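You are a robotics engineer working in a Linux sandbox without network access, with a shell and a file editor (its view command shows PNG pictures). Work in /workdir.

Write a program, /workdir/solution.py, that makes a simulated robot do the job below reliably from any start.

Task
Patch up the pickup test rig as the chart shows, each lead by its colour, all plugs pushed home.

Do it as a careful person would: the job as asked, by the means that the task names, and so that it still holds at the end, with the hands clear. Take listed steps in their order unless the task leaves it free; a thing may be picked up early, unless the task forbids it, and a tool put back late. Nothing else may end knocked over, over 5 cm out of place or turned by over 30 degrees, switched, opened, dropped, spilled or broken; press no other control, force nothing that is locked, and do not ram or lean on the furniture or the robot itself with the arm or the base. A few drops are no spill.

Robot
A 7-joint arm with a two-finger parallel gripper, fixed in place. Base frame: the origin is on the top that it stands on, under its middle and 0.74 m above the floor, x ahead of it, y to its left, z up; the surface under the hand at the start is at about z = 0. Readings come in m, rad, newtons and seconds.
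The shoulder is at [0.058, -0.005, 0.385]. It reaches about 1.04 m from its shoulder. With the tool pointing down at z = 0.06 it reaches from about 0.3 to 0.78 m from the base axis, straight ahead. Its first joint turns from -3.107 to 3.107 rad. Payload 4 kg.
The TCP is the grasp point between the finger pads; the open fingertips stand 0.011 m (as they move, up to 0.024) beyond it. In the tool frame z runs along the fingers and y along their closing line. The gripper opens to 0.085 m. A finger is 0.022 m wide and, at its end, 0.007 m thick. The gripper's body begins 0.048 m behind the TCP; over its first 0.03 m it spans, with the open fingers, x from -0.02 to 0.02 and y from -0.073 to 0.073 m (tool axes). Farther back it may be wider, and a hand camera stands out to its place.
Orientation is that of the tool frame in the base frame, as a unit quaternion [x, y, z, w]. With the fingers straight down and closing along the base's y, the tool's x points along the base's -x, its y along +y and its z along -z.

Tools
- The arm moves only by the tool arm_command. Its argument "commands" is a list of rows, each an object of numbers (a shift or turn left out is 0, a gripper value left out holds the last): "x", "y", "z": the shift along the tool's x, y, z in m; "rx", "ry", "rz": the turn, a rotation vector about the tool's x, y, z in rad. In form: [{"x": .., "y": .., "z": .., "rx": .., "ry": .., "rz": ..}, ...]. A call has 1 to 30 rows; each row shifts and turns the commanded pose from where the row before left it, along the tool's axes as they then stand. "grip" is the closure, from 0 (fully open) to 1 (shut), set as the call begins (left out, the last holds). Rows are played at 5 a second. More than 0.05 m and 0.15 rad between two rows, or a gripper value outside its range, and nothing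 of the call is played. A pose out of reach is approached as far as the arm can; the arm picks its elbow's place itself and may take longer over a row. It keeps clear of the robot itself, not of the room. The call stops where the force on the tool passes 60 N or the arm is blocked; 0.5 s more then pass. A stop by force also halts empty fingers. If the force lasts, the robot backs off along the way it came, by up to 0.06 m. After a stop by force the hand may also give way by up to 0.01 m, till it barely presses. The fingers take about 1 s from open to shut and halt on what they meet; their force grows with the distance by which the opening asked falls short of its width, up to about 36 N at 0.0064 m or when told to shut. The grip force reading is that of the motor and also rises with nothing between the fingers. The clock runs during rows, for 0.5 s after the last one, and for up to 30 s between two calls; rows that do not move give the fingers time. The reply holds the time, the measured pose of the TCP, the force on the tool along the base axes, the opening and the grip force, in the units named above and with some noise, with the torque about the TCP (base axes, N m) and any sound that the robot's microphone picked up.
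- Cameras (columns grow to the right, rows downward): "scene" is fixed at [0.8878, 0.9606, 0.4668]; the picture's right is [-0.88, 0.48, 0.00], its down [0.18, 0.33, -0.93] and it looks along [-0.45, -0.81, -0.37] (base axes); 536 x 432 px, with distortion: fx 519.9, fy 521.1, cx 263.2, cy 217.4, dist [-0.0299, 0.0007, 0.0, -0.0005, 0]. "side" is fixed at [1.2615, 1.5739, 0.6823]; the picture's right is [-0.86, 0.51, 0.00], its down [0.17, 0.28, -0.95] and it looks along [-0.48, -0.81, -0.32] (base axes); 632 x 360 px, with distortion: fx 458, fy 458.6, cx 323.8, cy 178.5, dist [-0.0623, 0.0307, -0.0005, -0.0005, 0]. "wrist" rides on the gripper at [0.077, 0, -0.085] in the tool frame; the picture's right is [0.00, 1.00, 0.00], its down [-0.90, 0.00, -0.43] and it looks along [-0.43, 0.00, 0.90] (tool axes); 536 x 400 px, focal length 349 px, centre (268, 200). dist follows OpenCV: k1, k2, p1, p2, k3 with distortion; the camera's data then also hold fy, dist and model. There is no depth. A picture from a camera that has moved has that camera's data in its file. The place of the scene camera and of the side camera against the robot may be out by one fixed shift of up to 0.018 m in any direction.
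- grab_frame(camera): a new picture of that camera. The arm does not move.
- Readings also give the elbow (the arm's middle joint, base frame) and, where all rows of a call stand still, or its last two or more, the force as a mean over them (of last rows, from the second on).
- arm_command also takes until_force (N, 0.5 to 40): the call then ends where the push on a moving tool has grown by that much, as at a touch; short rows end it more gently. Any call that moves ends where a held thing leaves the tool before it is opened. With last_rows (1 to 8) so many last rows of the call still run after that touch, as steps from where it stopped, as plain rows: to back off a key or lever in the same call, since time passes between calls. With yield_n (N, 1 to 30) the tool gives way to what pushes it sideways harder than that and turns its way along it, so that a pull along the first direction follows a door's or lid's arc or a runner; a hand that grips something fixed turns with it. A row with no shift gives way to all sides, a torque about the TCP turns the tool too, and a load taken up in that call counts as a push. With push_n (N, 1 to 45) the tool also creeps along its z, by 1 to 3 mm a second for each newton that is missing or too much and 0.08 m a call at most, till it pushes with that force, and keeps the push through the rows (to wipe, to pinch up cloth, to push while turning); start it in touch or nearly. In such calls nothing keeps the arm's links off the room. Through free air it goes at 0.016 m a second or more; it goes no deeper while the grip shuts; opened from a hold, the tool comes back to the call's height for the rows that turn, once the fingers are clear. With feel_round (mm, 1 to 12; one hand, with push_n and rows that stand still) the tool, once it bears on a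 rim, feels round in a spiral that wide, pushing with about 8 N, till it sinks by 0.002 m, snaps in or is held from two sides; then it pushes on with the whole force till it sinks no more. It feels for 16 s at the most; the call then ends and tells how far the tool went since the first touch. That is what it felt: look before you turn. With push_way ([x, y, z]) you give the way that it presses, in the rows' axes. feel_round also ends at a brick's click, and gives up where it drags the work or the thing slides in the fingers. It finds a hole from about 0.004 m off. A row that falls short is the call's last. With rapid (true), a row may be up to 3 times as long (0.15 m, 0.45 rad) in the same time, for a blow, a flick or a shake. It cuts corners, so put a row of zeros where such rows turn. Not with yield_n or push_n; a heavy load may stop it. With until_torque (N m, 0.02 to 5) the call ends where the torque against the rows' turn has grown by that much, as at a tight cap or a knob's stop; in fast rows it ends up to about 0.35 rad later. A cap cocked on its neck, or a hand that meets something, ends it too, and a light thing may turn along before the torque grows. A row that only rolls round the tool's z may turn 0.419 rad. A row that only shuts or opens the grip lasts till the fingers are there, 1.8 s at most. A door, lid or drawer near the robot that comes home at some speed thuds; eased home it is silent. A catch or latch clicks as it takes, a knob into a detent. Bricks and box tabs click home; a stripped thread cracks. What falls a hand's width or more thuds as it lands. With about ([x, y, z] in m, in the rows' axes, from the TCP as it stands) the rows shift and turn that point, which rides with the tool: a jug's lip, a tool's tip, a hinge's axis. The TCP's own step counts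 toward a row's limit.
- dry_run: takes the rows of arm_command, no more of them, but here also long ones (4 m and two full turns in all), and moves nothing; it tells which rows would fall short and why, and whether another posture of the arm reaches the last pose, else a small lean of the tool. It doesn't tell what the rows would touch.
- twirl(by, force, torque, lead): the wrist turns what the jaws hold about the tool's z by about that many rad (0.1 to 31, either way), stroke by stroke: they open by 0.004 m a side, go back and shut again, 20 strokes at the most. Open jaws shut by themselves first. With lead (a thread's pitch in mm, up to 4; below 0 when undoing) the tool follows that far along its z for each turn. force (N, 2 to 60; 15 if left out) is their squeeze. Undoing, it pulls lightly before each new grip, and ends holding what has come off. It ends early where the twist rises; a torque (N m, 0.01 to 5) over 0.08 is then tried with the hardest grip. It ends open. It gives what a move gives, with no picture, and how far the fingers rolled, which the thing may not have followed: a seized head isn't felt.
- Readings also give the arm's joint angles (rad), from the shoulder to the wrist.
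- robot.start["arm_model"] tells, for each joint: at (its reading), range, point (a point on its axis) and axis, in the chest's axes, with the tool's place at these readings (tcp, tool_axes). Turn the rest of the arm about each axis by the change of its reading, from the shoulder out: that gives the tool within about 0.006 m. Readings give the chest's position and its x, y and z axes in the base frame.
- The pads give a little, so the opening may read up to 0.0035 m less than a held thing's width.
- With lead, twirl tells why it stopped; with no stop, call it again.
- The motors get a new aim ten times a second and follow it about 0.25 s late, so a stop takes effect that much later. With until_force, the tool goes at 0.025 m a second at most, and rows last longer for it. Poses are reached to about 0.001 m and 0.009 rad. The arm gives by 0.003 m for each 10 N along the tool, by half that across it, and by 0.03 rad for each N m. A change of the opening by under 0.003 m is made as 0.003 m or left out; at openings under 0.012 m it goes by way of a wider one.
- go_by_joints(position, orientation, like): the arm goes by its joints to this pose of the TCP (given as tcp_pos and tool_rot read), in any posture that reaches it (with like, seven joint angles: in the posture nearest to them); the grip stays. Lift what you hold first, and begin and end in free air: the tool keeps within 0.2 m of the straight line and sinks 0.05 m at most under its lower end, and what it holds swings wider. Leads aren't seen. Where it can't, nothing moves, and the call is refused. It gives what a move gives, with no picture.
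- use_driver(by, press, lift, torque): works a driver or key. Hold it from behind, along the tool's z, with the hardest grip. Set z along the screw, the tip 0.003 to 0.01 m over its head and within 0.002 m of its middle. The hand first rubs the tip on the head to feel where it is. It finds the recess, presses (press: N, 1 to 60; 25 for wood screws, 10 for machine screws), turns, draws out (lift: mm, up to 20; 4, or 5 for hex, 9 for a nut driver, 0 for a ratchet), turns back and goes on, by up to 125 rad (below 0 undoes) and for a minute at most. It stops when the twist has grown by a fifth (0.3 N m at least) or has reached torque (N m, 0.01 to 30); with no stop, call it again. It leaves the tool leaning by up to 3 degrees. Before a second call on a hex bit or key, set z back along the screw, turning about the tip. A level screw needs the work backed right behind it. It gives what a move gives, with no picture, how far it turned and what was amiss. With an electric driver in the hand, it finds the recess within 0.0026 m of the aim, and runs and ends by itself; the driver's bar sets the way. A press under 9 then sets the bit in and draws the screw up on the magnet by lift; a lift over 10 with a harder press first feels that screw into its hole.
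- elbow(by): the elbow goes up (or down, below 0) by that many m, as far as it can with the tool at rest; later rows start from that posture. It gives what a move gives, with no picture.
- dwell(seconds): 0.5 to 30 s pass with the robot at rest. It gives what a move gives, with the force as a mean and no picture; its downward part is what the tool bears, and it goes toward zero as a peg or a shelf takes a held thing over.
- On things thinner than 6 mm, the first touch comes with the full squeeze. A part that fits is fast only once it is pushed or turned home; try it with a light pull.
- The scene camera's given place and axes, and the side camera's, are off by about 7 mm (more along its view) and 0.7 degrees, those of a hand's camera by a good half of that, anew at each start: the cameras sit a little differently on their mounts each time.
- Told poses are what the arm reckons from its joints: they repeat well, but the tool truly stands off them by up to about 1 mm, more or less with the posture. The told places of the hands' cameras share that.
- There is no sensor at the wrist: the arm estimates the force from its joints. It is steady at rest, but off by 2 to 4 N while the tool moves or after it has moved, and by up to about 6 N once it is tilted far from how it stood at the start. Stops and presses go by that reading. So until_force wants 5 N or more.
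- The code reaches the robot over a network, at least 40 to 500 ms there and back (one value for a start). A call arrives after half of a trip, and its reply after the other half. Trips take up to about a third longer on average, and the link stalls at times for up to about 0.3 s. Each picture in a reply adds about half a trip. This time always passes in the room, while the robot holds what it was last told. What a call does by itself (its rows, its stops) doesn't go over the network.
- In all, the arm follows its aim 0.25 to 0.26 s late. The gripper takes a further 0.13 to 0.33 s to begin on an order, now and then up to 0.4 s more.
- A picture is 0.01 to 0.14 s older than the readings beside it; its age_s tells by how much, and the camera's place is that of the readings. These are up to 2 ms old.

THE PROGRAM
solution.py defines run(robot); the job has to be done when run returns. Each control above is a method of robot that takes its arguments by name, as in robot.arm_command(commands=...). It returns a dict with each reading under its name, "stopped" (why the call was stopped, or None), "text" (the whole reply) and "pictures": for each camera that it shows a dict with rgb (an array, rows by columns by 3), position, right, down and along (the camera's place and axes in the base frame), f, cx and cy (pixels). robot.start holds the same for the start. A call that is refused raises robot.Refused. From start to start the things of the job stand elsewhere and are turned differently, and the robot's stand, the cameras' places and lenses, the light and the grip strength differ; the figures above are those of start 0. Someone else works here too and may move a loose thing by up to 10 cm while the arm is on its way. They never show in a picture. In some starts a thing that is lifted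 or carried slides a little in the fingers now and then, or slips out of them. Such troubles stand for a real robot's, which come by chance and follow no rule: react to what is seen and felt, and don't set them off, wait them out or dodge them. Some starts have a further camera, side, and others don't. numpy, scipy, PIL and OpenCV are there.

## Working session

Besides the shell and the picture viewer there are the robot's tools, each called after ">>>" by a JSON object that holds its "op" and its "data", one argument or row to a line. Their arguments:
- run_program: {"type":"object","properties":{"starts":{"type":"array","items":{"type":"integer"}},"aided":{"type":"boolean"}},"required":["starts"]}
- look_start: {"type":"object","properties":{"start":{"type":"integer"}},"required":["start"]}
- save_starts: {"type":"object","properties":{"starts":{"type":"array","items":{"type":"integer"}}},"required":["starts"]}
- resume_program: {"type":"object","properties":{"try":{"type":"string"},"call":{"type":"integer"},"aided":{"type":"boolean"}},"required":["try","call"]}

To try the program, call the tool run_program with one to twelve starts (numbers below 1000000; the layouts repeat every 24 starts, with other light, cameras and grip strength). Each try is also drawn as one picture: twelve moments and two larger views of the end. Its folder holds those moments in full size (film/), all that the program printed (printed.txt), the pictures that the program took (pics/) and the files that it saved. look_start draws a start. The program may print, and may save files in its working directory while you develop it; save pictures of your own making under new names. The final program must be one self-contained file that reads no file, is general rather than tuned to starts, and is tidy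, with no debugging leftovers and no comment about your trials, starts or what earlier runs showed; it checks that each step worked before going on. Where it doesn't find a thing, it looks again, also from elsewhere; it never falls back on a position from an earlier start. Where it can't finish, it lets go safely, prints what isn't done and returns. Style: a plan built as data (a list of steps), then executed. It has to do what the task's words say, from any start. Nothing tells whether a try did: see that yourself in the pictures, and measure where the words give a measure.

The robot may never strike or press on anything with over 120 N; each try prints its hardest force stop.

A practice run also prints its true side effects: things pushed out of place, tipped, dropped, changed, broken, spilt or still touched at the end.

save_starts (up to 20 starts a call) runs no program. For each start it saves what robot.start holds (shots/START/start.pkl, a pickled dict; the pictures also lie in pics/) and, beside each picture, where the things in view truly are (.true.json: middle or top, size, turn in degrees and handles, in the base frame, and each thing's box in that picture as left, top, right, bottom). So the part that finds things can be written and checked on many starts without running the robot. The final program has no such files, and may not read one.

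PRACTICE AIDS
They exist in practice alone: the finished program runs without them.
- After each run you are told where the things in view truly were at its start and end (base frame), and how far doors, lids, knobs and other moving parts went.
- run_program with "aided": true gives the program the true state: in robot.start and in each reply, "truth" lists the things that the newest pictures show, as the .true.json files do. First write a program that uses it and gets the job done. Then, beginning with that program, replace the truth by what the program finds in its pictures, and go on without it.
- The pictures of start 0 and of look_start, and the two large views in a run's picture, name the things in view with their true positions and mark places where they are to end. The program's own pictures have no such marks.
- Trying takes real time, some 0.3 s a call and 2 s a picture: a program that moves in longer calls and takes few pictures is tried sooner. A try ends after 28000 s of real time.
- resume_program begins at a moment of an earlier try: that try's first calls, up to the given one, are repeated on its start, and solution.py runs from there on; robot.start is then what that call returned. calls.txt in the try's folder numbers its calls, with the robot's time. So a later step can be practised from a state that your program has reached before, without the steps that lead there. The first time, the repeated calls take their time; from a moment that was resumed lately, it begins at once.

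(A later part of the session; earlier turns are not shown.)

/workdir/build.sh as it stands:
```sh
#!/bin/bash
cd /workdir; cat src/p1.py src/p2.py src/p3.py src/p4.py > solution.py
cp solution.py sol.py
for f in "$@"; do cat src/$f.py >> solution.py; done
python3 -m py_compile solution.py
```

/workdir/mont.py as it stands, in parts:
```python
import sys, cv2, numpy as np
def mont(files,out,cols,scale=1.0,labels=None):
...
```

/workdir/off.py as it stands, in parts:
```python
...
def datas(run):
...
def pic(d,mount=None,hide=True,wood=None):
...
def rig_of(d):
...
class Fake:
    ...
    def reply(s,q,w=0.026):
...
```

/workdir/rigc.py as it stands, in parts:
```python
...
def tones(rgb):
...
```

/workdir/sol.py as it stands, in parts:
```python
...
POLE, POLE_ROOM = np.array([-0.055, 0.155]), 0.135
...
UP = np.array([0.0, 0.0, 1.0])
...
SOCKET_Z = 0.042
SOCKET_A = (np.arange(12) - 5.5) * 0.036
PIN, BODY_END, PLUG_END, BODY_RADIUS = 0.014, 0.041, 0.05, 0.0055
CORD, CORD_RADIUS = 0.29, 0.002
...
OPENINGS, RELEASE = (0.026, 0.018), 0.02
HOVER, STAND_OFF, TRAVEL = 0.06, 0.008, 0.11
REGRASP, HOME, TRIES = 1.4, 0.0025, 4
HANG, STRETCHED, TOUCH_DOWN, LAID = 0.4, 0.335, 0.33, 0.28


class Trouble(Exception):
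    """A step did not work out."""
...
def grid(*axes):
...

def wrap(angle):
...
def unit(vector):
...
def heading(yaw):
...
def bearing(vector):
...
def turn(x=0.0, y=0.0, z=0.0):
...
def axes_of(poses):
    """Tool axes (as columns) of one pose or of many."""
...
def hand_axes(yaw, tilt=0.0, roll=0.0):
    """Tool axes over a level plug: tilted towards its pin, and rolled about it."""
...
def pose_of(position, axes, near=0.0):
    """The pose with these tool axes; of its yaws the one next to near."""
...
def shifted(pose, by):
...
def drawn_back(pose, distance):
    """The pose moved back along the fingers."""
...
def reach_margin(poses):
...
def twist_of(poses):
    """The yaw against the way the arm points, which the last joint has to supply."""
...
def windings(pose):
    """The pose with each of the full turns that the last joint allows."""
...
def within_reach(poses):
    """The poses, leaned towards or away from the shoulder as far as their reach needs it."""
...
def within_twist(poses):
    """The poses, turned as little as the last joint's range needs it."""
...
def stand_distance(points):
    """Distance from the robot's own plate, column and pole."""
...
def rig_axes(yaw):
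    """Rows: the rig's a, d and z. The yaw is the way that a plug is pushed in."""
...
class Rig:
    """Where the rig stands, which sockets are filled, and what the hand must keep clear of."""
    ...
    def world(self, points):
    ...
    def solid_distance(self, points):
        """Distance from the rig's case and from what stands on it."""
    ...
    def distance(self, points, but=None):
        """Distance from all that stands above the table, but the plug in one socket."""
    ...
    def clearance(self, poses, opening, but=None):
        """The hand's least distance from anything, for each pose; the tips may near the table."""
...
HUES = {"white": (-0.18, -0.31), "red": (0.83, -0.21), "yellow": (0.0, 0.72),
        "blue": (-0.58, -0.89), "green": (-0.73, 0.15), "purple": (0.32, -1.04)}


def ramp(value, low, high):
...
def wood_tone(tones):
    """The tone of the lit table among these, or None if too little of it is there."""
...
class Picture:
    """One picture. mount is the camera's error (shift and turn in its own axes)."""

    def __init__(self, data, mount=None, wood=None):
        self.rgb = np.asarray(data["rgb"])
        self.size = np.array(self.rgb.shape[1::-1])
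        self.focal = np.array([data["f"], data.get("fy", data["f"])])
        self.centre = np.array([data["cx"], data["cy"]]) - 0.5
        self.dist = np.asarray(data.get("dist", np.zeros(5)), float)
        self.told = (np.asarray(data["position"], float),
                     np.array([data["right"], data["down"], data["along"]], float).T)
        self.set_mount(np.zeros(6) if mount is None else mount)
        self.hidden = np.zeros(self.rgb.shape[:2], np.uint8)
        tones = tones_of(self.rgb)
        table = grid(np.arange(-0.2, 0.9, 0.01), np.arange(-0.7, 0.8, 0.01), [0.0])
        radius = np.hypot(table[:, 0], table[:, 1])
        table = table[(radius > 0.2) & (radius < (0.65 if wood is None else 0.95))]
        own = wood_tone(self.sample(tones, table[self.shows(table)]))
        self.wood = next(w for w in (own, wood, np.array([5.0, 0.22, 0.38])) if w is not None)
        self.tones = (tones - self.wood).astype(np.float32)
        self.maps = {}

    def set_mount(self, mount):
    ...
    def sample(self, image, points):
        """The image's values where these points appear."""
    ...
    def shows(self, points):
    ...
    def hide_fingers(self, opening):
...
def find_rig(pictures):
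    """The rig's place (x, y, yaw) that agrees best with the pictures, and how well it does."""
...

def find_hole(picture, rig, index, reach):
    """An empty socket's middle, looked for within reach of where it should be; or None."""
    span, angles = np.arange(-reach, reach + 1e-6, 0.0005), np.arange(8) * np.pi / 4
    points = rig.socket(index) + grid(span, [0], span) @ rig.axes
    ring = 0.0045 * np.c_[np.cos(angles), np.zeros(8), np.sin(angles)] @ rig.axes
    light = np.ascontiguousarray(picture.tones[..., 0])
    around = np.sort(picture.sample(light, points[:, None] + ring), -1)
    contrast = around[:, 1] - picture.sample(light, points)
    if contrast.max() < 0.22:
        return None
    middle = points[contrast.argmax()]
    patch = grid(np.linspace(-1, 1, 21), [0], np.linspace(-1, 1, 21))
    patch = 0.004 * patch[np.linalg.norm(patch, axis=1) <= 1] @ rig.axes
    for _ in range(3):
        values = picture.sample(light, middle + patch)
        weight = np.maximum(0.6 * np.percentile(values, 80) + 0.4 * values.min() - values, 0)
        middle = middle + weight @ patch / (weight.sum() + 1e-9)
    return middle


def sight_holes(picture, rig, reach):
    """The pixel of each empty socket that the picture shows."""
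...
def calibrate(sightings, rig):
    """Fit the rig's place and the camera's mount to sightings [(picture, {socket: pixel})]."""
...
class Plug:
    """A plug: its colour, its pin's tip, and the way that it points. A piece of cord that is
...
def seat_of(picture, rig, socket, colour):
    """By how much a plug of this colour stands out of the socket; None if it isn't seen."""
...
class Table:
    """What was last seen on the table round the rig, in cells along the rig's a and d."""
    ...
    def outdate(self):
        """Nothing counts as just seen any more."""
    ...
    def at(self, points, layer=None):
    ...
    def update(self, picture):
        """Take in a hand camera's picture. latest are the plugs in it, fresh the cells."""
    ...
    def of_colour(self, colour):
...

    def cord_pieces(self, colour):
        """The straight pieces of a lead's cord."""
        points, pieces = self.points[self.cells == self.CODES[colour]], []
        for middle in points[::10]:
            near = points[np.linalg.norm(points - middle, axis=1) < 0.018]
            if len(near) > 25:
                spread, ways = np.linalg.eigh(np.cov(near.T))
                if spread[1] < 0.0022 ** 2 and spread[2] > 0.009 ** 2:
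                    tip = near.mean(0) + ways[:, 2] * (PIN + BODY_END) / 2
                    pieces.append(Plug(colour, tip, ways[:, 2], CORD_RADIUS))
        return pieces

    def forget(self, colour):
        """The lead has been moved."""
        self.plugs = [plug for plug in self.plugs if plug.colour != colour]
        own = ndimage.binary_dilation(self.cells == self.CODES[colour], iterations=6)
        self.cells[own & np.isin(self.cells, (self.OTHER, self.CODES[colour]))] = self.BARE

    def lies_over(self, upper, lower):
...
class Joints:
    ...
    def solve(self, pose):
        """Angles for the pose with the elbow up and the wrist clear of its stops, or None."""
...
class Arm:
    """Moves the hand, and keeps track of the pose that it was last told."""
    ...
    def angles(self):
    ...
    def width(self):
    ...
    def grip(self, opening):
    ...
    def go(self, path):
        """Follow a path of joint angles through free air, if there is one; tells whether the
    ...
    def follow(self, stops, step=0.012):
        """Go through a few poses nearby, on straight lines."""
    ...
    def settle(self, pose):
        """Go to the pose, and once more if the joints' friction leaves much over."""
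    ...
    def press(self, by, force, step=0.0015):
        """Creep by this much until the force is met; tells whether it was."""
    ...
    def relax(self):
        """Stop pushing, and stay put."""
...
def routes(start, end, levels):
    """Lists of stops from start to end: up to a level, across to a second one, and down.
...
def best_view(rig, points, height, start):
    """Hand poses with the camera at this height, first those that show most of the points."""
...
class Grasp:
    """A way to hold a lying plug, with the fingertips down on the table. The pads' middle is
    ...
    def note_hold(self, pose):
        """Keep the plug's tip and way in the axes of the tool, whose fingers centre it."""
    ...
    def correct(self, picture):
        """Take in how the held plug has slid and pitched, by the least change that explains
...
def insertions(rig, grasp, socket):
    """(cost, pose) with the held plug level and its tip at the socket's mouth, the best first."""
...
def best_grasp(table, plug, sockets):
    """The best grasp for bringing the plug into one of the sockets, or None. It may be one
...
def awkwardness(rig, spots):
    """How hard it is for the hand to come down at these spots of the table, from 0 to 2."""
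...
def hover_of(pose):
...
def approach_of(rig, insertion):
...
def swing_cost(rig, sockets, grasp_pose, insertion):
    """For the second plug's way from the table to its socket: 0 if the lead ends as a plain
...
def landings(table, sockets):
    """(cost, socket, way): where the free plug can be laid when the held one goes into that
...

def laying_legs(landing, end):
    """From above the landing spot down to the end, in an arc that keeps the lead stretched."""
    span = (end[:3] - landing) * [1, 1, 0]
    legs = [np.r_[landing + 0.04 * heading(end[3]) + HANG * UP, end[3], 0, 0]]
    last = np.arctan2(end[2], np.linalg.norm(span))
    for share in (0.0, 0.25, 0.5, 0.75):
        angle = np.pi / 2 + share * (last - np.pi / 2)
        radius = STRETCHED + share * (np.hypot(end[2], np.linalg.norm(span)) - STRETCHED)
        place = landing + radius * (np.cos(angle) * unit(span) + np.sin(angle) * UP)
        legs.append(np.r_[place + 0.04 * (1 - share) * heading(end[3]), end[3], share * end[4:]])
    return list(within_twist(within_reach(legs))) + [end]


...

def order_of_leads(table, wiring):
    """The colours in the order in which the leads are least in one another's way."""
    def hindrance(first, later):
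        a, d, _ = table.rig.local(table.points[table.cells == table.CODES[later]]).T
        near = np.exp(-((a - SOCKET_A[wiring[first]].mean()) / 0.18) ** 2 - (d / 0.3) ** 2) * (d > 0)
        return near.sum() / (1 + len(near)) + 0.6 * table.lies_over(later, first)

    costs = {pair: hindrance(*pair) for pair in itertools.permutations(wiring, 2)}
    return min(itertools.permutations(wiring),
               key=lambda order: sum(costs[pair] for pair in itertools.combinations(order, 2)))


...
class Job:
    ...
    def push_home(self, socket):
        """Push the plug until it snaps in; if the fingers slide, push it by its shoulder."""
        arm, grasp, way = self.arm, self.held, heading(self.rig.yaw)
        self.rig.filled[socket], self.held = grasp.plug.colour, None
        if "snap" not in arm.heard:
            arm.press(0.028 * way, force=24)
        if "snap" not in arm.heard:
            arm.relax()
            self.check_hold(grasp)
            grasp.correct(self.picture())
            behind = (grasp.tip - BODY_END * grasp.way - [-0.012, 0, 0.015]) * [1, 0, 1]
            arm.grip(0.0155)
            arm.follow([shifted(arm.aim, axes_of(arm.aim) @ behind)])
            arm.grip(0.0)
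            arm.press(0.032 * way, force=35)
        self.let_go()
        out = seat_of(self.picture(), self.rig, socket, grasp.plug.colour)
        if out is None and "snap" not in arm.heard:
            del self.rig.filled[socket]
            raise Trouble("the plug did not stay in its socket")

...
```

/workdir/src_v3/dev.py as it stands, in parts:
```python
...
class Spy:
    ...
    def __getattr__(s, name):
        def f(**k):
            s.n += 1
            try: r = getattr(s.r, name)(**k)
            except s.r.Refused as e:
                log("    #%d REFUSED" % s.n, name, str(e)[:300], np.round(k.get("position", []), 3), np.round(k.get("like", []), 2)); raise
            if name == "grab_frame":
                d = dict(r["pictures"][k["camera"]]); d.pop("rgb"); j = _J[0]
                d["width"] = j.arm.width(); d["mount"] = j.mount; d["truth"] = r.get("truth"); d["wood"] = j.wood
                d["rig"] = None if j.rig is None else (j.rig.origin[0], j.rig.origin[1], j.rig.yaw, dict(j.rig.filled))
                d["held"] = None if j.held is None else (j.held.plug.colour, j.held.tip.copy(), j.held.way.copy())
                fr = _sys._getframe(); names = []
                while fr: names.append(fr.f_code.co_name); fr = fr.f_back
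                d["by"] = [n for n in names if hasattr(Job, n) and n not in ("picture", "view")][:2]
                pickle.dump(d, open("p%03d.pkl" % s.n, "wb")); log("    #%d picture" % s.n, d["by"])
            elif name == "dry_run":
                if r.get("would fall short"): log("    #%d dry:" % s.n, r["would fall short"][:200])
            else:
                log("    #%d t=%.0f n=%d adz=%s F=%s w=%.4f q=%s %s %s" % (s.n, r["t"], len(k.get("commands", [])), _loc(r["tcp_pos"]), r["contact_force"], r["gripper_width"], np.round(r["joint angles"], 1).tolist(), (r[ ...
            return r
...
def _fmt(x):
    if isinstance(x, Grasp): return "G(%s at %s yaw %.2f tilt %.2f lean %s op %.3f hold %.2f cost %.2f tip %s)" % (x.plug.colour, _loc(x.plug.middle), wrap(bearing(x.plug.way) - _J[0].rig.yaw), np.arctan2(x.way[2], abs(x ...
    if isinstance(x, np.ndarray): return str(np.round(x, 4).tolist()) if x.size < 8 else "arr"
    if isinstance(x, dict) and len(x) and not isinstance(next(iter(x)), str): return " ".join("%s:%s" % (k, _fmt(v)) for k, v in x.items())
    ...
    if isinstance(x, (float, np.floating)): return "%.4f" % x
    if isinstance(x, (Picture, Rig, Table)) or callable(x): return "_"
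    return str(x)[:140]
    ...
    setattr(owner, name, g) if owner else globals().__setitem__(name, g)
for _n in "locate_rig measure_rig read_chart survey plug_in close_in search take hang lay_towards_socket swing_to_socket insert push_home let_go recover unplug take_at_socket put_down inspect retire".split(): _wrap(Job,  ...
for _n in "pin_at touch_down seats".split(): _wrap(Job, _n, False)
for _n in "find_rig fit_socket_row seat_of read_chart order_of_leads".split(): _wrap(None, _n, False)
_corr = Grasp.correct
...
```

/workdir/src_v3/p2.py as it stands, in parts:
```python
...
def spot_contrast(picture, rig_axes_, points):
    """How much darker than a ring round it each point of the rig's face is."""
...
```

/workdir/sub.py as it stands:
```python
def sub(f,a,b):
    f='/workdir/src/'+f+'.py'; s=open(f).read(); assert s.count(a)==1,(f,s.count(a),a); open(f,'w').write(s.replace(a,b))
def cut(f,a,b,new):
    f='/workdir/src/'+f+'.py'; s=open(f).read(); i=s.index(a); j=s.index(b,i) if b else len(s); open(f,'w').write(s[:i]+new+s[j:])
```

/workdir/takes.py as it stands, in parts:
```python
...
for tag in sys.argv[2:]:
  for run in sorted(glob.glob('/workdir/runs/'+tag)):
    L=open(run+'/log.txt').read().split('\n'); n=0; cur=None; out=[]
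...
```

```bash
cd /workdir && python3 - <<'E'
from sub import *
sub('p2','''        own = wood_tone(self.sample(tones, table[self.shows(table)]))
        self.wood = next(w for w in (own, wood, np.array([5.0, 0.22, 0.38])) if w is not None)
''','''        samples = self.sample(tones, table[self.shows(table)])
        if wood is not None and self.position[2] < 0.35:
            samples = samples[(np.abs(samples - wood)[:, 1:] < (0.08, 0.12)).all(1)]
        self.wood = next(tone for tone in (wood_tone(samples), wood, WOOD) if tone is not None)
''')
sub('p2','''"green": (-0.73, 0.15), "purple": (0.32, -1.04)}
''','''"green": (-0.73, 0.15), "purple": (0.32, -1.04)}
WOOD = np.array([5.0, 0.22, 0.38])
''')
sub('p2','''"""One picture. mount is the camera's error (shift and turn in its own axes)."""''','''"""One picture. mount is the camera's error (shift and turn in its own axes), wood the
    table's tone in the same camera's picture before."""''')
cut('p2','    def cord_pieces(self, colour):','    def forget','''    def cord_pieces(self, colour):
        """The straight pieces of a lead's cord, each pointing towards the nearest plug."""
        points, pieces = self.points[self.cells == self.CODES[colour]], []
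        for middle in points[::10]:
            near = points[np.linalg.norm(points - middle, axis=1) < 0.018]
            if len(near) > 25:
                spread, ways = np.linalg.eigh(np.cov(near.T))
                if spread[1] < 0.0022 ** 2 and spread[2] > 0.009 ** 2:
                    way = ways[:, 2] * (1 if ways[:, 2] @ self.to_plug(colour, middle) >= 0 else -1)
                    pieces.append(Plug(colour, near.mean(0) + way * (PIN + BODY_END) / 2, way, CORD_RADIUS))
        return pieces

    def to_plug(self, colour, point):
        """The step from a point to the middle of the lead's nearest known plug."""
        return min((plug.middle - point for plug in self.of_colour(colour)),
                   key=np.linalg.norm, default=np.zeros(3))

''')
sub('p1','''HOVER, STAND_OFF, TRAVEL = 0.06, 0.008, 0.11
REGRASP, HOME, TRIES = 1.4, 0.0025, 4
HANG, STRETCHED, TOUCH_DOWN, LAID = 0.4, 0.335, 0.33, 0.28
''','''HOVER, STAND_OFF, TRAVEL, OVERHEAD = 0.06, 0.008, 0.11, 0.41
REGRASP, HOME, TRIES = 1.4, 0.0025, 4
HANG, STRETCHED, TOUCH_DOWN, LAID = 0.4, 0.335, 0.33, 0.28

# Heights at which the hand sets out across the table and arrives, the best pair first.
OVER_CORDS = ((0.19, 0.19), (0.26, 0.26), (0.34, 0.34), (0.44, 0.44))
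NEARBY = ((TRAVEL, TRAVEL),) + OVER_CORDS
DIRECT = ((0.0, 0.0),) + OVER_CORDS
LEASHED = ((0.1, 0.18), (0.09, 0.14), (0.09, 0.09))
OVER_ALL = ((HANG + 0.09, HANG + 0.09),)
''')
cut('p3','def laying_legs','def order_of_leads','''def laying_legs(grasp, landing, end):
    """From above the landing spot down to the end, in an arc that keeps the lead stretched."""
    ahead, span = 0.04 * heading(bearing(axes_of(end) @ grasp.way)), (end[:3] - landing) * [1, 1, 0]
    legs = [np.r_[landing + ahead + HANG * UP, end[3], 0, 0]]
    last = np.arctan2(end[2], np.linalg.norm(span))
    for share in (0.0, 0.25, 0.5, 0.75):
        angle = np.pi / 2 + share * (last - np.pi / 2)
        radius = STRETCHED + share * (np.hypot(end[2], np.linalg.norm(span)) - STRETCHED)
        place = landing + radius * (np.cos(angle) * unit(span) + np.sin(angle) * UP)
        legs.append(np.r_[place + (1 - share) * ahead, end[3], share * end[4:]])
    return list(within_twist(within_reach(legs))) + [end]


def resting_poses(table, grasp, start, anchor):
    """Poses that lay the held plug where it is easy to take again, the best first.
    The anchor is where the cord leaves the lead's other plug, if that sits in its socket;
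    without one, the whole lead is to lie stretched out."""
    def drawbacks(points):
        return ramp(-table.at(points, room), -0.06, -0.015) + awkwardness(table.rig, points)

    room, spots, poses, costs = table.room(), table.spots(), [], []
    base = 3 * drawbacks(spots) + np.linalg.norm((spots - start[:3])[:, :2], axis=1)
    for swing in np.arange(-3, 3.1, 0.5):
        axes = turn(z=start[3] + swing - grasp.pose[3]) @ axes_of(grasp.pose)
        way = heading(bearing(axes @ grasp.way))
        tried = shifted(pose_of(UP * grasp.pose[2], axes, start[3] + swing), spots)
        cost = base + 0.1 * abs(swing) + 3 * drawbacks(spots + 0.06 * way) * (grasp.plug.radius < BODY_RADIUS)
        usable = (reach_margin(tried) > 0.005) & (np.abs(twist_of(tried) + np.pi) < np.pi)
        if anchor is None:
            cost += drawbacks(spots - LAID * way) + drawbacks(spots - TOUCH_DOWN * way)
            usable &= table.rig.distance(spots - TOUCH_DOWN * way + 0.08 * UP) > 0.03
        else:
            cost += 1 - unit(spots - anchor) @ way
            usable &= np.linalg.norm(spots - anchor, axis=1) < CORD - 0.04
        poses += list(tried[usable])
        costs += list(cost[usable])
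    return [poses[k] for k in np.argsort(costs)[:120:6]]


''')
E
cat > src/p4.py <<'E'


# ---------------------------------------------------------------- the job

class Job:
    def __init__(self, robot):
        self.robot, self.arm = robot, Arm(robot)
        self.mount, self.wood = np.zeros(6), None
        self.rig = self.table = self.held = None
        self.wiring, self.spots = {}, {}
        self.failures, self.layings, self.proud = [], [], set()

    # Looking and getting about.

    def frame(self, camera):
        return self.robot.grab_frame(camera=camera)["pictures"][camera]

    def picture(self):
        picture = Picture(self.frame("wrist"), self.mount, self.wood)
        self.wood = picture.wood
        return picture

    def view(self):
        picture = self.picture()
        picture.hide_fingers(self.arm.width())
        return picture

    def path(self, stops, start=None, allowed=None):
        """A clear path of joint angles through the stops, or None."""
        arm = self.arm
        path = arm.joints.path(arm.angles() if start is None else start, stops)
        if path is None:
            return None
        poses, room = arm.joints.poses(path)
        clear = self.rig.clearance(poses, max(arm.opening, arm.width()))
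        if (clear.min() < min(0.015, *(clear[[0, -1]] - 0.002))
                or room.min() < min(POLE_ROOM, *(room[[0, -1]] - 0.002))
                or poses[:, 2].min() < min(TRAVEL, *poses[[0, -1], 2]) - 0.015):
            return None
        return path if allowed is None or allowed(poses) else None

    def reach(self, goals, levels=None, allowed=None):
        """Go through free air to the first of the goals that can be reached.
        Returns its index, or None."""
        arm = self.arm
        for index, goal in enumerate(goals):
            near = np.linalg.norm((goal - arm.aim)[:2]) < 0.08
            if arm.joints.solve(goal) is not None:
                for stops in routes(arm.aim, goal, levels or (NEARBY if near else OVER_CORDS)):
                    if arm.go(self.path(stops, allowed=allowed)):
                        return index
        return None

    def travel(self, goals, levels=None, allowed=None):
        index = self.reach(goals, levels, allowed)
        if index is None:
            raise Trouble("no clear way leads there")
        return index

    def nearest(self, pose):
        """The pose in each of its windings, the one with the least turning first."""
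        return sorted(windings(pose), key=lambda other: abs(other[3] - self.arm.aim[3]))

    def stand_at(self, a, d, z, swing=0.0, tilt=0.0):
        """Face the rig from this place, turned by the swing as far as the last joint allows."""
        pose = within_reach(pose_of(self.rig.world([a, d, z]), hand_axes(self.rig.yaw, tilt)))
        self.travel([within_twist(goal + [0, 0, 0, swing, 0, 0]) for goal in self.nearest(pose)])

    def scan(self, points, height, enough, views):
        """Look at these points of the table, view by view, until enough() or all are seen."""
        for _ in range(views):
            goals = best_view(self.rig, points, height, self.arm.aim)[:12] if len(points) else []
            if self.reach(goals) is None:
                break
            self.table.update(self.view())
            if enough():
                return True
            points = points[~self.table.at(points, self.table.fresh)]
        return False

    # The rig and the chart.

    def locate_rig(self):
        """Find the rig roughly, and go above it until a picture from there agrees."""
        arm = self.arm
        fixed = [camera for camera in self.robot.start["pictures"] if camera != "wrist"]
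        place, match = find_rig([self.view()] + [Picture(self.frame(camera)) for camera in fixed])
        arm.follow([shifted(arm.aim, UP * (OVERHEAD - arm.aim[2]))], step=0.03)
        for _ in range(3):
            if match < 0.55:
                break
            self.rig, expected = Rig(*place), place
            self.stand_at(0, -0.02, OVERHEAD)
            place, match = find_rig([self.view()])
            off = place - expected
            if match > 0.65 and np.hypot(*off[:2]) < 0.05 and abs(wrap(off[2])) < 0.3:
                self.rig = Rig(*place)
                return self.measure_rig()
        arm.go(arm.joints.path(arm.angles(), self.nearest(arm.aim + [0, 0, 0, 1.6, 0, 0])[:1]))
        raise Trouble("the rig was not found")

    def measure_rig(self):
        """Find the rig's exact place, and the camera's on the hand, from the sockets."""
        rig, sightings = self.rig, []
        for *place, swing in ((-0.12, 0.06, 0.11, -0.6), (0.0, 0.06, 0.2, 0.0),
                              (0.12, 0.06, 0.11, 0.6), (0.0, 0.13, OVERHEAD, 0.0)):
            self.stand_at(*place, swing)
            picture = self.view()
            holes = sight_holes(picture, rig, (0.015, 0.007, 0.005, 0.003)[len(sightings)])
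            if len(holes) > 2:
                sightings.append((picture, holes))
                self.mount, misfit = calibrate(sightings, rig)
        sighted = {index for _, holes in sightings for index in holes}
        if len(sightings) < 3 or misfit > 2 or not sighted >= {0, len(SOCKET_A) - 1}:
            raise Trouble("the sockets could not be measured")
        self.table = Table(rig)
        for picture, _ in sightings[::-1]:
            picture.set_mount(self.mount)
            self.table.update(picture)

    def read_chart(self):
        for a, d, z, tilt in ((0, 0.0, 0.38, 0.78), (0, 0.04, 0.36, 0.9), (0.06, -0.02, 0.42, 0.7),
                              (-0.06, 0.02, 0.38, 0.8)):
            self.stand_at(a, d, z, tilt=tilt)
            self.wiring = read_chart(self.view(), self.rig) or {}
            if self.wiring:
                return
        raise Trouble("the chart could not be read")

    def survey(self):
        def unseen():
            return spots[self.table.at(spots) == Table.UNSEEN]

        spots = self.table.spots()
        self.scan(unseen(), 0.47, lambda: len(unseen()) < 0.06 * len(spots), views=5)

    def open_sockets(self, colour):
        return [socket for socket in self.wiring[colour] if socket not in self.rig.filled]

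    def filled_socket(self, colour):
        """The socket that has one of the lead's plugs in it, or None."""
        return next((socket for socket in self.wiring[colour] if socket in self.rig.filled), None)

    # Taking a plug.

    def search(self, colour):
        """Look for the lead's loose plugs, first where they were left and then everywhere."""
        def found():
            return len(self.table.of_colour(colour)) > 0

        table, socket = self.table, self.filled_socket(colour)
        if colour in self.spots and self.scan(table.spots(self.spots[colour], 0.13), 0.36, found, 2):
            return True
        spots = table.spots() if socket is None else table.spots(self.rig.socket(socket), CORD + 0.12)
        return self.scan(spots, 0.47, found, views=5) or self.scan(spots, 0.3, found, views=9)

    def choose_grasp(self, colour):
        """The best grasp of what is known of the lead, or None. A loose lead whose plugs lie
        badly is taken by its cord, near one end."""
        def best_of(plugs):
            grasps = list(filter(None, (best_grasp(table, plug, sockets) for plug in plugs)))
            for grasp in grasps:
                gaps = np.array([np.linalg.norm(grasp.plug.middle - spot) for spot in self.failures])
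                grasp.cost += 2 * np.sum(gaps < 0.025) - 0.4 * self.is_below(grasp.plug)
            return sorted(grasps, key=lambda grasp: grasp.cost)[:1]

        def drawbacks(piece):
            from_end = np.linalg.norm(table.to_plug(colour, piece.middle))
            return (awkwardness(self.rig, piece.middle[None])[0] + 8 * abs(from_end - 0.065)
                    + np.linalg.norm((piece.middle - self.arm.aim[:3])[:2]) - 0.3 * self.is_below(piece))

        table, sockets = self.table, self.open_sockets(colour)
        grasps = best_of(table.of_colour(colour))
        if len(sockets) == 2 and not (grasps and grasps[0].cost < 1.9):
            grasps += best_of(sorted(table.cord_pieces(colour), key=drawbacks)[:15:3])
        grasp = min(grasps, key=lambda grasp: grasp.cost, default=None)
        return grasp if grasp and (len(sockets) == 2 or grasp.cost < 4.5) else None

    def is_below(self, plug):
        """Did the last picture show it, from close by?"""
        fresh = plug in self.table.latest or self.table.at(plug.middle, self.table.fresh)
        return bool(fresh and np.linalg.norm(plug.middle - self.arm.aim[:3]) < 0.12)

    def close_in(self, colour):
        """Hover over a plug of the lead until a fresh picture confirms a grasp of it.
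        Returns the grasp, or None if nothing of the lead lies so that it can be taken."""
        arm, lost = self.arm, False
        self.table.outdate()
        for _ in range(9):
            if not (lost or self.table.of_colour(colour)):
                lost = not self.search(colour)
            grasp = self.choose_grasp(colour)
            if grasp is None:
                break
            self.spots[colour], hovers = grasp.plug.middle, self.hovers(grasp)
            off = min((hover - arm.aim for hover in hovers), key=lambda off: abs(off[3]))
            if self.is_below(grasp.plug) and np.linalg.norm(off[:3]) < 0.025 and np.linalg.norm(off[3:]) < 0.35:
                grasp.pose[3] = arm.aim[3] + wrap(grasp.pose[3] - arm.aim[3])
                return grasp
            arm.grip(OPENINGS[0])
            if self.reach(hovers) is None:
                self.failures.append(grasp.plug.middle)
            else:
                self.table.update(self.view())
        return None

    def hovers(self, grasp):
        """The windings of the pose above a grasp; for a second plug, those that leave no loop."""
        hovers, sockets = self.nearest(hover_of(grasp.pose)), self.open_sockets(grasp.plug.colour)
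        if len(sockets) == 1 and grasp.direct:
            pair = self.filled_socket(grasp.plug.colour), sockets[0]
            ends = windings(insertions(self.rig, grasp, sockets[0])[0][1])
            hovers.sort(key=lambda hover: round(min(
                swing_cost(self.rig, pair, hover, end) for end in ends)))
        return hovers

    def touch_down(self, pose):
        """Come down along the fingers until they touch; returns how far short of the pose."""
        arm, down = self.arm, axes_of(pose)[:, 2]
        arm.follow([drawn_back(pose, 0.03), drawn_back(pose, 0.014)])
        for _ in range(2):
            arm.press((drawn_back(pose, -0.004) - arm.aim)[:3], force=7)
            gap = (pose - arm.pose())[:3] @ down
            if gap < 0.0025:
                break
        return gap

    def take(self, grasp):
        """Set the fingertips down on the table on both sides of the plug, and grip it."""
        arm = self.arm
        self.failures.append(grasp.plug.middle)
        arm.grip(grasp.opening)
        if self.touch_down(grasp.pose) > 0.007:
            raise Trouble("something lies in the fingers' way")
        grasp.note_hold(arm.pose())
        self.close_on(grasp)
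        arm.follow([hover_of(grasp.pose)])
        self.check_hold()
        if grasp.direct:
            grasp.correct(self.picture())
        self.failures.clear()

    def close_on(self, grasp):
        self.arm.grip(0.0)
        self.check_hold(grasp)
        self.held = grasp
        self.table.forget(grasp.plug.colour)

    def check_hold(self, grasp=None):
        if abs(self.arm.width() - 2 * (grasp or self.held).plug.radius) > 0.0018:
            raise Trouble("the plug is not in the fingers as it should be")

    def take_at_socket(self, socket, out=0.0):
        """Grip a plug that stands in its socket, with the fingertips well past it."""
        arm, rig, way = self.arm, self.rig, heading(self.rig.yaw)
        raised = Plug(rig.filled[socket], UP * (BODY_RADIUS + 0.003), way)
        grasps = [Grasp(raised, tilt, 0.0, 0.033, RELEASE) for tilt in (0.0, 0.17, -0.17, 0.35)]
        options = [(cost + grasp.cost, grasp, shifted(pose, (PIN - out) * way))
                   for grasp in grasps for cost, pose in insertions(rig, grasp, socket)]
        if not options:
            raise Trouble("the plug cannot be reached in its socket")
        _, grasp, pose = min(options, key=lambda option: option[0])
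        arm.grip(RELEASE + 0.002)
        self.travel(self.nearest(hover_of(pose)))
        pose[3] = arm.aim[3] + wrap(pose[3] - arm.aim[3])
        arm.follow([drawn_back(pose, 0.02)])
        arm.press((pose - arm.aim)[:3], force=8, step=0.003)
        arm.grip(0.0)
        self.check_hold(grasp)
        return grasp

    def unplug(self, socket):
        """Take the lead by its plug in this socket, and draw that out."""
        arm, grasp = self.arm, self.take_at_socket(socket)
        self.proud.add(socket)
        if arm.press(-0.04 * heading(self.rig.yaw), force=35, step=0.003):
            raise Trouble("the plug does not come out")
        self.close_on(grasp)
        self.note_empty(socket)
        arm.follow([drawn_back(arm.aim, 0.05)])
        grasp.correct(self.picture())

    def note_empty(self, socket):
        self.table.forget(self.rig.filled.pop(socket))
        self.proud.discard(socket)

    # Carrying.

    def hang(self):
        """Lift the held plug until the lead hangs free."""
        arm, rig = self.arm, self.rig
        spots = self.table.spots()
        tops = shifted(np.r_[HANG * UP, arm.aim[3], 0, 0], spots)
        costs = (np.linalg.norm((spots - arm.aim[:3])[:, :2], axis=1)
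                 + 0.2 * ramp(-rig.distance(spots + 0.08 * UP), -0.09, 0)
                 + 0.2 * ramp(-reach_margin(tops), 0, 0.15))
        self.travel(within_twist(within_reach(tops[np.argsort(costs)[:40:4]])), DIRECT)
        self.check_hold()

    def lay(self, layings):
        """Let the hanging plug land at a spot, on the held one's way down to a pose.
        Takes the first of the pairs (spot, pose) that works; returns its index, or None."""
        def hangs_clear(poses):
            below = poses[:, None, :3] - (STRETCHED + 0.01) * UP + ring
            return self.rig.solid_distance(below).min() > 0 and stand_distance(below).min() > -0.03

        arm, barred = self.arm, []
        ring = 0.08 * np.array([heading(yaw) for yaw in np.arange(8) * np.pi / 4])
        for index, (spot, end) in enumerate(layings):
            if any(np.linalg.norm(spot - other) < 0.06 for other in barred):
                continue
            above, *arc = laying_legs(self.held, spot, end)
            start = arm.joints.solve(above)
            if start is not None and self.path(arc, start) is not None:
                arrived = (arm.go(self.path([above], allowed=hangs_clear))
                           or self.reach([above], OVER_ALL) is not None)
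                if arrived and arm.go(self.path(arc)):
                    return index
                barred.append(spot)
        return None

    def lay_towards_socket(self):
        """Lay the hanging plug down in the open on the held one's way to a socket.
        Returns the socket and the pose at its mouth."""
        def tried_before(socket, way):
            return sum(other == socket and way @ used > 0.9 for other, used in self.layings)

        rig, colour = self.rig, self.held.plug.colour
        ways_in = {socket: insertions(rig, self.held, socket)[:2] for socket in self.wiring[colour]}
        options = [(cost + extra + tried_before(socket, way) + 0.03 * abs(end[3] - self.arm.aim[3]),
                    socket, way, end)
                   for cost, socket, way in landings(self.table, self.wiring[colour])
                   for extra, insertion in ways_in[socket] for end in windings(insertion)]
        options = sorted(options, key=lambda option: option[0])[:60]
        index = self.lay((rig.socket(socket, PLUG_END) * [1, 1, 0] + TOUCH_DOWN * way, approach_of(rig, end))
                         for _, socket, way, end in options)
        if index is None:
            raise Trouble("there is no place to lay the lead")
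        _, socket, way, end = options[index]
        self.layings.append((socket, way))
        self.spots[colour] = rig.socket(socket, PLUG_END) + LAID * way
        return socket, end

    def slack(self):
        """A test of poses: whether the held plug leaves the cord slack to the plugged one."""
        def span(poses):
            boots = poses[..., :3] + axes_of(poses) @ (grasp.tip - PLUG_END * grasp.way)
            return np.linalg.norm(boots - anchor, axis=-1)

        grasp, anchor = self.held, self.anchor()
        limit = max(CORD - 0.04, span(self.arm.aim) + 0.008)
        return lambda poses: span(poses).max() < limit

    def anchor(self):
        """Where the held lead's cord leaves its other plug, if that sits in its socket."""
        socket = self.filled_socket(self.held.plug.colour)
        return None if socket is None else self.rig.socket(socket, PLUG_END - PIN)

    def swing_to_socket(self, socket):
        """Bring the second plug near its socket; returns the socket and the pose at its mouth."""
        rig, pair = self.rig, (self.filled_socket(self.held.plug.colour), socket)
        options = [(cost + 2 * swing_cost(rig, pair, self.arm.aim, end), end)
                   for cost, insertion in insertions(rig, self.held, socket)[:3]
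                   for end in windings(insertion)]
        ends = [end for _, end in sorted(options, key=lambda option: option[0])]
        return socket, ends[self.travel([approach_of(rig, end) for end in ends], LEASHED, self.slack())]

    def put_down(self):
        """Lay the held plug on an open part of the table; a loose lead is stretched out."""
        grasp, anchor = self.held, self.anchor()
        if anchor is None:
            self.hang()
        poses = [pose for pose in resting_poses(self.table, grasp, self.arm.aim, anchor)
                 if self.rig.clearance([pose, hover_of(pose)], RELEASE).min() > 0.01]
        hovers = [hover_of(pose) for pose in poses]
        if anchor is None:
            ways = [heading(bearing(axes_of(pose) @ grasp.way)) for pose in poses]
            index = self.lay((pose[:3] * [1, 1, 0] - TOUCH_DOWN * way, hover)
                             for pose, way, hover in zip(poses, ways, hovers))
            index = self.travel(hovers) if index is None else index
        else:
            index = self.travel(hovers, ((0.09, 0.09), (0.14, 0.09)), self.slack())
        self.touch_down(poses[index])
        self.let_go()
        self.table.update(self.view())

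    def let_go(self):
        arm = self.arm
        if self.held is not None:
            self.spots[self.held.plug.colour], self.held = arm.aim[:3], None
        arm.relax()
        arm.grip(max(RELEASE, arm.opening))
        if arm.aim[2] < TRAVEL:
            arm.follow([drawn_back(arm.aim, HOVER)], step=0.015)

    # Plugging in.

    def pin_at(self, socket):
        """The held pin's tip in the rig's axes, counted from the socket's mouth."""
        pose = self.arm.pose()
        return self.rig.axes @ (pose[:3] + axes_of(pose) @ self.held.tip - self.rig.socket(socket))

    def insert(self, socket, pose):
        """Feel for the socket with the pin, at the likeliest places first, and go into it."""
        arm, rig, way = self.arm, self.rig, heading(self.rig.yaw)
        offsets = grid(np.arange(-10, 11), [0], np.arange(-14, 15)) * 0.0005
        chance = np.exp(-0.5 * ((offsets / [0.0012, 1, 0.002]) ** 2).sum(1))
        catch = np.exp(-(np.linalg.norm(offsets[:, None] - offsets, axis=-1) / 0.0018) ** 4)
        self.check_hold()
        arm.follow([shifted(pose, -(STAND_OFF + 0.006) * way)])
        for _ in range(7):
            self.check_hold()
            self.held.correct(self.picture())
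            options = [(cost + 2 * np.linalg.norm((other - pose)[4:]), other)
                       for cost, other in insertions(rig, self.held, socket)]
            if not options:
                raise Trouble("the plug has turned too far in the fingers")
            pose = min(options, key=lambda option: option[0])[1]
            pose[3] = arm.aim[3] + wrap(pose[3] - arm.aim[3])
            arm.settle(shifted(pose, offsets[(catch @ chance).argmax()] @ rig.axes - STAND_OFF * way))
            arm.heard = ""
            arm.press((STAND_OFF + 0.022) * way, force=9)
            pin = self.pin_at(socket)
            if "snap" in arm.heard or pin[1] < -0.004:
                rig.filled[socket], self.held = self.held.plug.colour, None
                return
            chance *= 1 - 0.9 * catch[np.linalg.norm(offsets - pin * [1, 0, 1], axis=1).argmin()]
            arm.follow([shifted(arm.pose(), -(STAND_OFF + 0.003) * way)])
        raise Trouble("the pin does not find its socket")

    def push_home(self, socket, grasp=None):
        """Push the gripped plug until it snaps in, let go, and look how it sits. If its grasp
        is given and the fingers slide, they go on to push it by its shoulder."""
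        arm, way = self.arm, heading(self.rig.yaw)
        self.proud.add(socket)
        if "snap" not in arm.heard:
            arm.press(0.028 * way, force=24)
        if "snap" not in arm.heard and grasp is not None:
            arm.relax()
            self.check_hold(grasp)
            grasp.correct(self.picture())
            behind = (grasp.tip - BODY_END * grasp.way - [-0.012, 0, 0.015]) * [1, 0, 1]
            arm.grip(0.0155)
            arm.follow([shifted(arm.aim, axes_of(arm.aim) @ behind)])
            arm.grip(0.0)
            arm.press(0.032 * way, force=35)
        self.let_go()
        if "snap" in arm.heard:
            self.proud.discard(socket)
        out = self.seat_in(self.picture(), socket)
        if out is not None and (socket in self.proud or out < np.inf):
            self.note_seat(socket, out)

    def seat_in(self, picture, socket):
        """By how much a plug stands out of its socket: infinitely if the socket is seen to be
        empty, None if the picture doesn't tell."""
        out = seat_of(picture, self.rig, socket, self.rig.filled[socket])
        if out is None and find_hole(picture, self.rig, socket, 0.002) is not None:
            return np.inf
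        return out

    def note_seat(self, socket, out):
        if out == np.inf:
            self.note_empty(socket)
        elif out < HOME:
            self.proud.discard(socket)
        else:
            self.proud.add(socket)

    def check_seats(self, sockets):
        """Look at the plugs in these neighbouring sockets, twice if need be, and push home
        those that stand out."""
        seats = {}
        for d, z in ((0.02, 0.16), (0.01, 0.13)):
            self.stand_at(SOCKET_A[sockets].mean(), d, z)
            picture = self.view()
            for socket in sockets:
                out = self.seat_in(picture, socket)
                if out is not None:
                    seats[socket] = min(out, seats.get(socket, np.inf))
            if all(seats.get(socket, np.inf) < HOME for socket in sockets):
                break
        for socket, out in seats.items():
            self.note_seat(socket, out)
        for socket in self.proud.intersection(sockets):
            grasp = self.take_at_socket(socket, seats.get(socket, 0.003))
            self.arm.heard = ""
            self.push_home(socket, grasp)

    # The steps of the plan.

    def plug_in(self, colour, count):
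        """Go on until this many of the lead's plugs are in."""
        for _ in range(5):
            for socket in self.proud.intersection(self.wiring[colour]):
                self.check_seats([socket])
            if len(self.open_sockets(colour)) <= 2 - count:
                return
            grasp = self.close_in(colour)
            if grasp is not None:
                self.take(grasp)
            elif self.filled_socket(colour) is not None:
                self.unplug(self.filled_socket(colour))
            else:
                raise Trouble("no plug of the lead lies where it can be taken")
            sockets = self.open_sockets(colour)
            if not self.held.direct:
                self.put_down()
                continue
            if len(sockets) == 2:
                self.hang()
                socket, pose = self.lay_towards_socket()
            else:
                socket, pose = self.swing_to_socket(*sockets)
            self.insert(socket, pose)
            self.push_home(socket)
        if len(self.open_sockets(colour)) > 2 - count:
            raise Trouble("the plug keeps having to be taken again")

    def inspect(self):
        for group in np.arange(len(SOCKET_A)).reshape(3, -1).tolist():
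            sockets = [socket for socket in group if socket in self.rig.filled]
            if sockets:
                self.check_seats(sockets)

    def retire(self):
        self.stand_at(0, 0.1, 0.3)

    def recover(self):
        """Get the hand empty and clear after a step has gone wrong."""
        if self.held is not None and self.arm.width() > CORD_RADIUS:
            with contextlib.suppress(Trouble):
                return self.put_down()
        with contextlib.suppress(Trouble):
            self.let_go()

    def unfinished(self):
        """The leads that have a plug out, or not quite home."""
        return [colour for colour, sockets in self.wiring.items()
                if self.open_sockets(colour) or self.proud.intersection(sockets)]


def execute(job, plan):
    """Run the steps (name, arguments) in turn, each up to TRIES times; tells whether all worked."""
    worked = True
    for name, *arguments in plan:
        for _ in range(TRIES):
            try:
                getattr(job, name)(*arguments)
                break
            except Trouble as trouble:
                print(name, *arguments, "-", trouble)
                job.recover()
        else:
            worked = False
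    return worked


def run(robot):
    job = Job(robot)
    for step in [("locate_rig",), ("read_chart",)]:
        if not execute(job, [step]):
            print("Not done: no lead is plugged in.")
            return
    execute(job, [("survey",)])
    order = order_of_leads(job.table, job.wiring)
    patching = [("plug_in", colour, count) for colour in order for count in (1, 2)]
    for _ in range(3):
        execute(job, patching + [("inspect",)])
        if not job.unfinished():
            break
    execute(job, [("retire",)])
    print("Not done: " + ", ".join(job.unfinished()) if job.unfinished() else "All leads are plugged in.")
E
python3 - <<'E'
import sys; sys.path.insert(0,'/workdir')
from sub import *
sub('dev','''            if name == "grab_frame":
''','''            if name == "grab_frame" and k["camera"] != "wrist": pass
            elif name == "grab_frame":
''')
sub('dev','''n not in ("picture", "view")''','''n not in ("picture", "view", "frame")''')
sub('dev','''            s.n += 1
''','''            s.n += 1
            if _J[0].arm.reply.get("t", 0) > 2200: log("TIME CAP"); raise SystemExit
''')
sub('dev','''unplug take_at_socket put_down inspect retire"''','''unplug take_at_socket put_down inspect check_seats retire"''')
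sub('dev','''"pin_at touch_down seats"''','''"pin_at touch_down seat_in lay"''')
sub('dev','''"find_rig fit_socket_row seat_of read_chart order_of_leads"''','''"find_rig read_chart order_of_leads"''')
sub('dev','''    if isinstance(x, (Picture, Rig, Table)) or callable(x): return "_"''','''    if isinstance(x, (Picture, Rig, Table)) or callable(x) or hasattr(x, "gi_frame"): return "_"''')
E
sed -i 's/= seat_of/= seat_in/g' brief.py takes.py; ./build.sh dev; python3 -m pyflakes sol.py 2>&1 | head
```

```text
python3.13: No module named pyflakes
```

```bash
cd /workdir && cat > t19.py <<'E'
from off import *
rng=np.random.default_rng(0)
for run in sorted(glob.glob('runs/014_*')):
    D=datas(run); ks=[k for k in D if D[k]['by'][0]=='measure_rig'][-3:]
    if len(ks)<3 or run[-2:] in('29','35'): continue
    over=max(k for k in D if k<ks[0]); true=rig_of(D[max(D)]); out=[]
    for t in range(5):
        rig=S.Rig(*(np.r_[true.origin[:2],true.yaw]+rng.uniform(-1,1,3)*[0.011,0.011,0.03])); mount=np.zeros(6); sig=[]
        for k in ks+[over]:
            p=pic(D[k],mount=mount); h=S.sight_holes(p,rig,(0.015,0.007,0.005,0.003)[len(sig)])
            if len(h)>2: sig.append((p,h)); mount,mis=S.calibrate(sig,rig)
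        s={i for _,h in sig for i in h}
        out.append('%.1fmm %.2f %s%s'%(1e3*max(np.linalg.norm(rig.socket(i)-true.socket(i)) for i in(0,11)),mis,'/'.join(str(len(h)) for _,h in sig),'' if s>={0,11} else ' MISSING'))
    print(run[-2:],' | '.join(out))
E
python3 t19.py
```

```text
25 0.0mm 0.39 5/12/5/8 | 1.5mm 0.42 4/5/8 | 0.0mm 0.39 5/12/5/8 | 52.7mm 22.35 5 MISSING | 0.1mm 0.40 4/12/5/8
26 0.1mm 0.39 6/11/5/12 | 0.0mm 0.39 5/11/5/12 | 0.0mm 0.39 5/11/5/12 | 0.0mm 0.39 5/11/5/12 | 0.0mm 0.39 5/11/5/12
27 0.0mm 0.43 5/12/5/12 | 0.0mm 0.43 5/12/5/12 | 0.0mm 0.43 6/12/5/12 | 0.0mm 0.43 5/12/5/12 | 0.0mm 0.43 5/12/5/12
28 35.5mm 25.40 5/7 | 0.0mm 0.43 5/12/5/12 | 0.0mm 0.43 5/12/5/12 | 0.0mm 0.43 5/12/5/12 | 53.2mm 32.86 5/3
30 0.0mm 0.34 5/11/5/12 | 0.0mm 0.34 5/11/5/12 | 0.0mm 0.34 5/11/5/12 | 0.3mm 7.89 6/12/5/12 | 0.0mm 0.34 5/11/5/12
31 0.0mm 0.40 3/12/5/12 | 38.2mm 21.41 3/4 MISSING | 0.0mm 0.40 3/12/5/12 | 0.0mm 0.40 3/12/5/12 | 35.5mm 18.88 3/4 MISSING
32 38.1mm 11.42 4/3 MISSING | 51.2mm 12.54 4/4/6 MISSING | 2.5mm 36.40 7/4/5/7 | 21.0mm 14.01 4/11/5/4 | 38.1mm 11.25 4/3 MISSING
33 0.0mm 0.29 5/10/5/12 | 2.0mm 0.29 5/12 | 0.0mm 0.29 3/10/5/12 | 0.0mm 0.29 5/10/5/12 | 17.3mm 0.29  MISSING
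34 0.0mm 0.31 5/12/5/12 | 0.0mm 0.31 5/12/5/12 | 0.0mm 0.31 5/12/5/12 | 0.0mm 0.31 5/12/5/12 | 0.0mm 0.31 5/12/5/12
36 0.0mm 0.25 6/11/5/12 | 0.0mm 0.25 6/11/5/12 | 0.0mm 0.25 5/11/5/12 | 0.0mm 0.25 6/11/5/12 | 0.0mm 0.25 5/11/5/12
```

```bash
cd /workdir && python3 - <<'E'
from sub import *
cut('p2','def find_hole','    patch = grid(np.linspace(-1, 1, 21)','''def spot_contrast(picture, rig, points):
    """How much darker than a ring round it each point of the rig's face is."""
    angles = np.arange(8) * np.pi / 4
    ring = 0.0045 * np.c_[np.cos(angles), np.zeros(8), np.sin(angles)] @ rig.axes
    light = np.ascontiguousarray(picture.tones[..., 0])
    around = np.sort(picture.sample(light, points[..., None, :] + ring), -1)
    return around[..., 1] - picture.sample(light, points)


def fit_socket_row(picture, rig):
    """The place (x, y, yaw) near the rig's at which its sockets show best as dark spots."""
    span, scores = np.arange(-0.017, 0.0175, 0.001), []
    origins, yaws = rig.world(grid(span, span, [0])), rig.yaw + np.arange(-0.08, 0.081, 0.005)
    for yaw in yaws:
        holes = origins[:, None] + grid(SOCKET_A, [0], [SOCKET_Z]) @ rig_axes(yaw)
        contrast = spot_contrast(picture, rig, holes) * picture.shows(holes)
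        scores.append(np.clip(contrast, -0.1, 0.4).sum(1))
    yaw, origin = np.unravel_index(np.argmax(scores), np.shape(scores))
    return (*origins[origin, :2], yaws[yaw])


def find_hole(picture, rig, index, reach):
    """An empty socket's middle, looked for within reach of where it should be; or None."""
    span = np.arange(-reach, reach + 1e-6, 0.0005)
    points = rig.socket(index) + grid(span, [0], span) @ rig.axes
    contrast = spot_contrast(picture, rig, points)
    if contrast.max() < 0.22:
        return None
    middle, light = points[contrast.argmax()], np.ascontiguousarray(picture.tones[..., 0])
''')
cut('p4','        for *place, swing in ((-0.12','            if len(holes) > 2','''        for *place, swing in ((0.0, 0.06, 0.2, 0.0), (-0.12, 0.06, 0.11, -0.6),
                              (0.12, 0.06, 0.11, 0.6), (0.0, 0.13, OVERHEAD, 0.0)):
            self.stand_at(*place, swing)
            picture = self.view()
            if not sightings:
                rig.place(*fit_socket_row(picture, rig))
            holes = sight_holes(picture, rig, 0.005)
''')
sub('dev','"find_rig read_chart','"find_rig fit_socket_row read_chart')
E
./build.sh dev; cat > t19.py <<'E'
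from off import *
import time
rng=np.random.default_rng(0)
for run in sorted(glob.glob('runs/014_*')):
    D=datas(run); ks=[k for k in D if D[k]['by'][0]=='measure_rig'][-3:]
    if len(ks)<3 or run[-2:] in('29','35'): continue
    over=max(k for k in D if k<ks[0]); true=rig_of(D[max(D)]); out=[]; t0=time.time()
    for t in range(4):
        rig=S.Rig(*(np.r_[true.origin[:2],true.yaw]+np.r_[rng.uniform(-1,1,2)*0.012@true.axes[:2,:2],rng.uniform(-0.05,0.05)])); mount=np.zeros(6); sig=[]
        for k in [ks[1],ks[0],ks[2],over]:
            p=pic(D[k],mount=mount)
            if not sig: rig.place(*S.fit_socket_row(p,rig))
            h=S.sight_holes(p,rig,0.005)
            if len(h)>2: sig.append((p,h)); mount,mis=S.calibrate(sig,rig)
        s={i for _,h in sig for i in h}
        out.append('%.1fmm %.2f %s%s'%(1e3*max(np.linalg.norm(rig.socket(i)-true.socket(i)) for i in(0,11)),mis,'/'.join(str(len(h)) for _,h in sig),'' if s>={0,11} else ' MISSING'))
    print(run[-2:],' | '.join(out),'%.1fs'%((time.time()-t0)/4))
E
python3 t19.py
```

```text
25 0.0mm 0.40 11/5/5/8 | 0.0mm 0.40 11/5/5/8 | 0.0mm 0.40 11/5/5/8 | 0.0mm 0.40 11/5/5/8 0.7s
26 0.0mm 0.39 12/5/5/12 | 0.0mm 0.39 12/5/5/12 | 0.0mm 0.39 12/5/5/12 | 0.0mm 0.39 12/5/5/12 0.7s
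27 0.0mm 0.44 9/5/5/12 | 0.0mm 0.43 11/5/5/12 | 0.1mm 0.44 10/5/5/12 | 0.0mm 0.44 9/5/5/12 0.8s
28 0.0mm 0.43 9/5/5/12 | 0.0mm 0.43 9/5/5/12 | 0.1mm 0.44 10/5/5/12 | 0.1mm 0.43 11/5/5/12 0.8s
30 0.0mm 0.34 11/5/5/12 | 0.0mm 0.34 11/5/5/12 | 0.0mm 0.34 11/5/5/12 | 0.0mm 0.34 11/5/5/12 0.8s
31 0.3mm 0.39 10/3/5/12 | 0.3mm 0.39 10/3/5/12 | 0.1mm 0.40 11/3/5/12 | 0.1mm 0.40 11/3/5/12 0.8s
32 0.0mm 0.42 11/5/5/12 | 0.0mm 0.42 11/5/5/12 | 0.0mm 0.42 11/5/5/12 | 0.0mm 0.42 11/5/5/12 0.8s
33 0.0mm 0.28 12/5/5/12 | 0.0mm 0.28 11/5/5/12 | 0.0mm 0.28 12/5/5/12 | 0.0mm 0.28 12/5/5/12 0.8s
34 0.1mm 0.31 11/5/5/12 | 0.1mm 0.31 11/5/5/12 | 0.1mm 0.31 10/5/5/12 | 0.1mm 0.31 10/5/5/12 0.8s
36 0.0mm 0.25 12/5/5/12 | 0.0mm 0.25 12/5/5/12 | 0.0mm 0.25 12/5/5/12 | 0.0mm 0.25 12/5/5/12 0.8s
```

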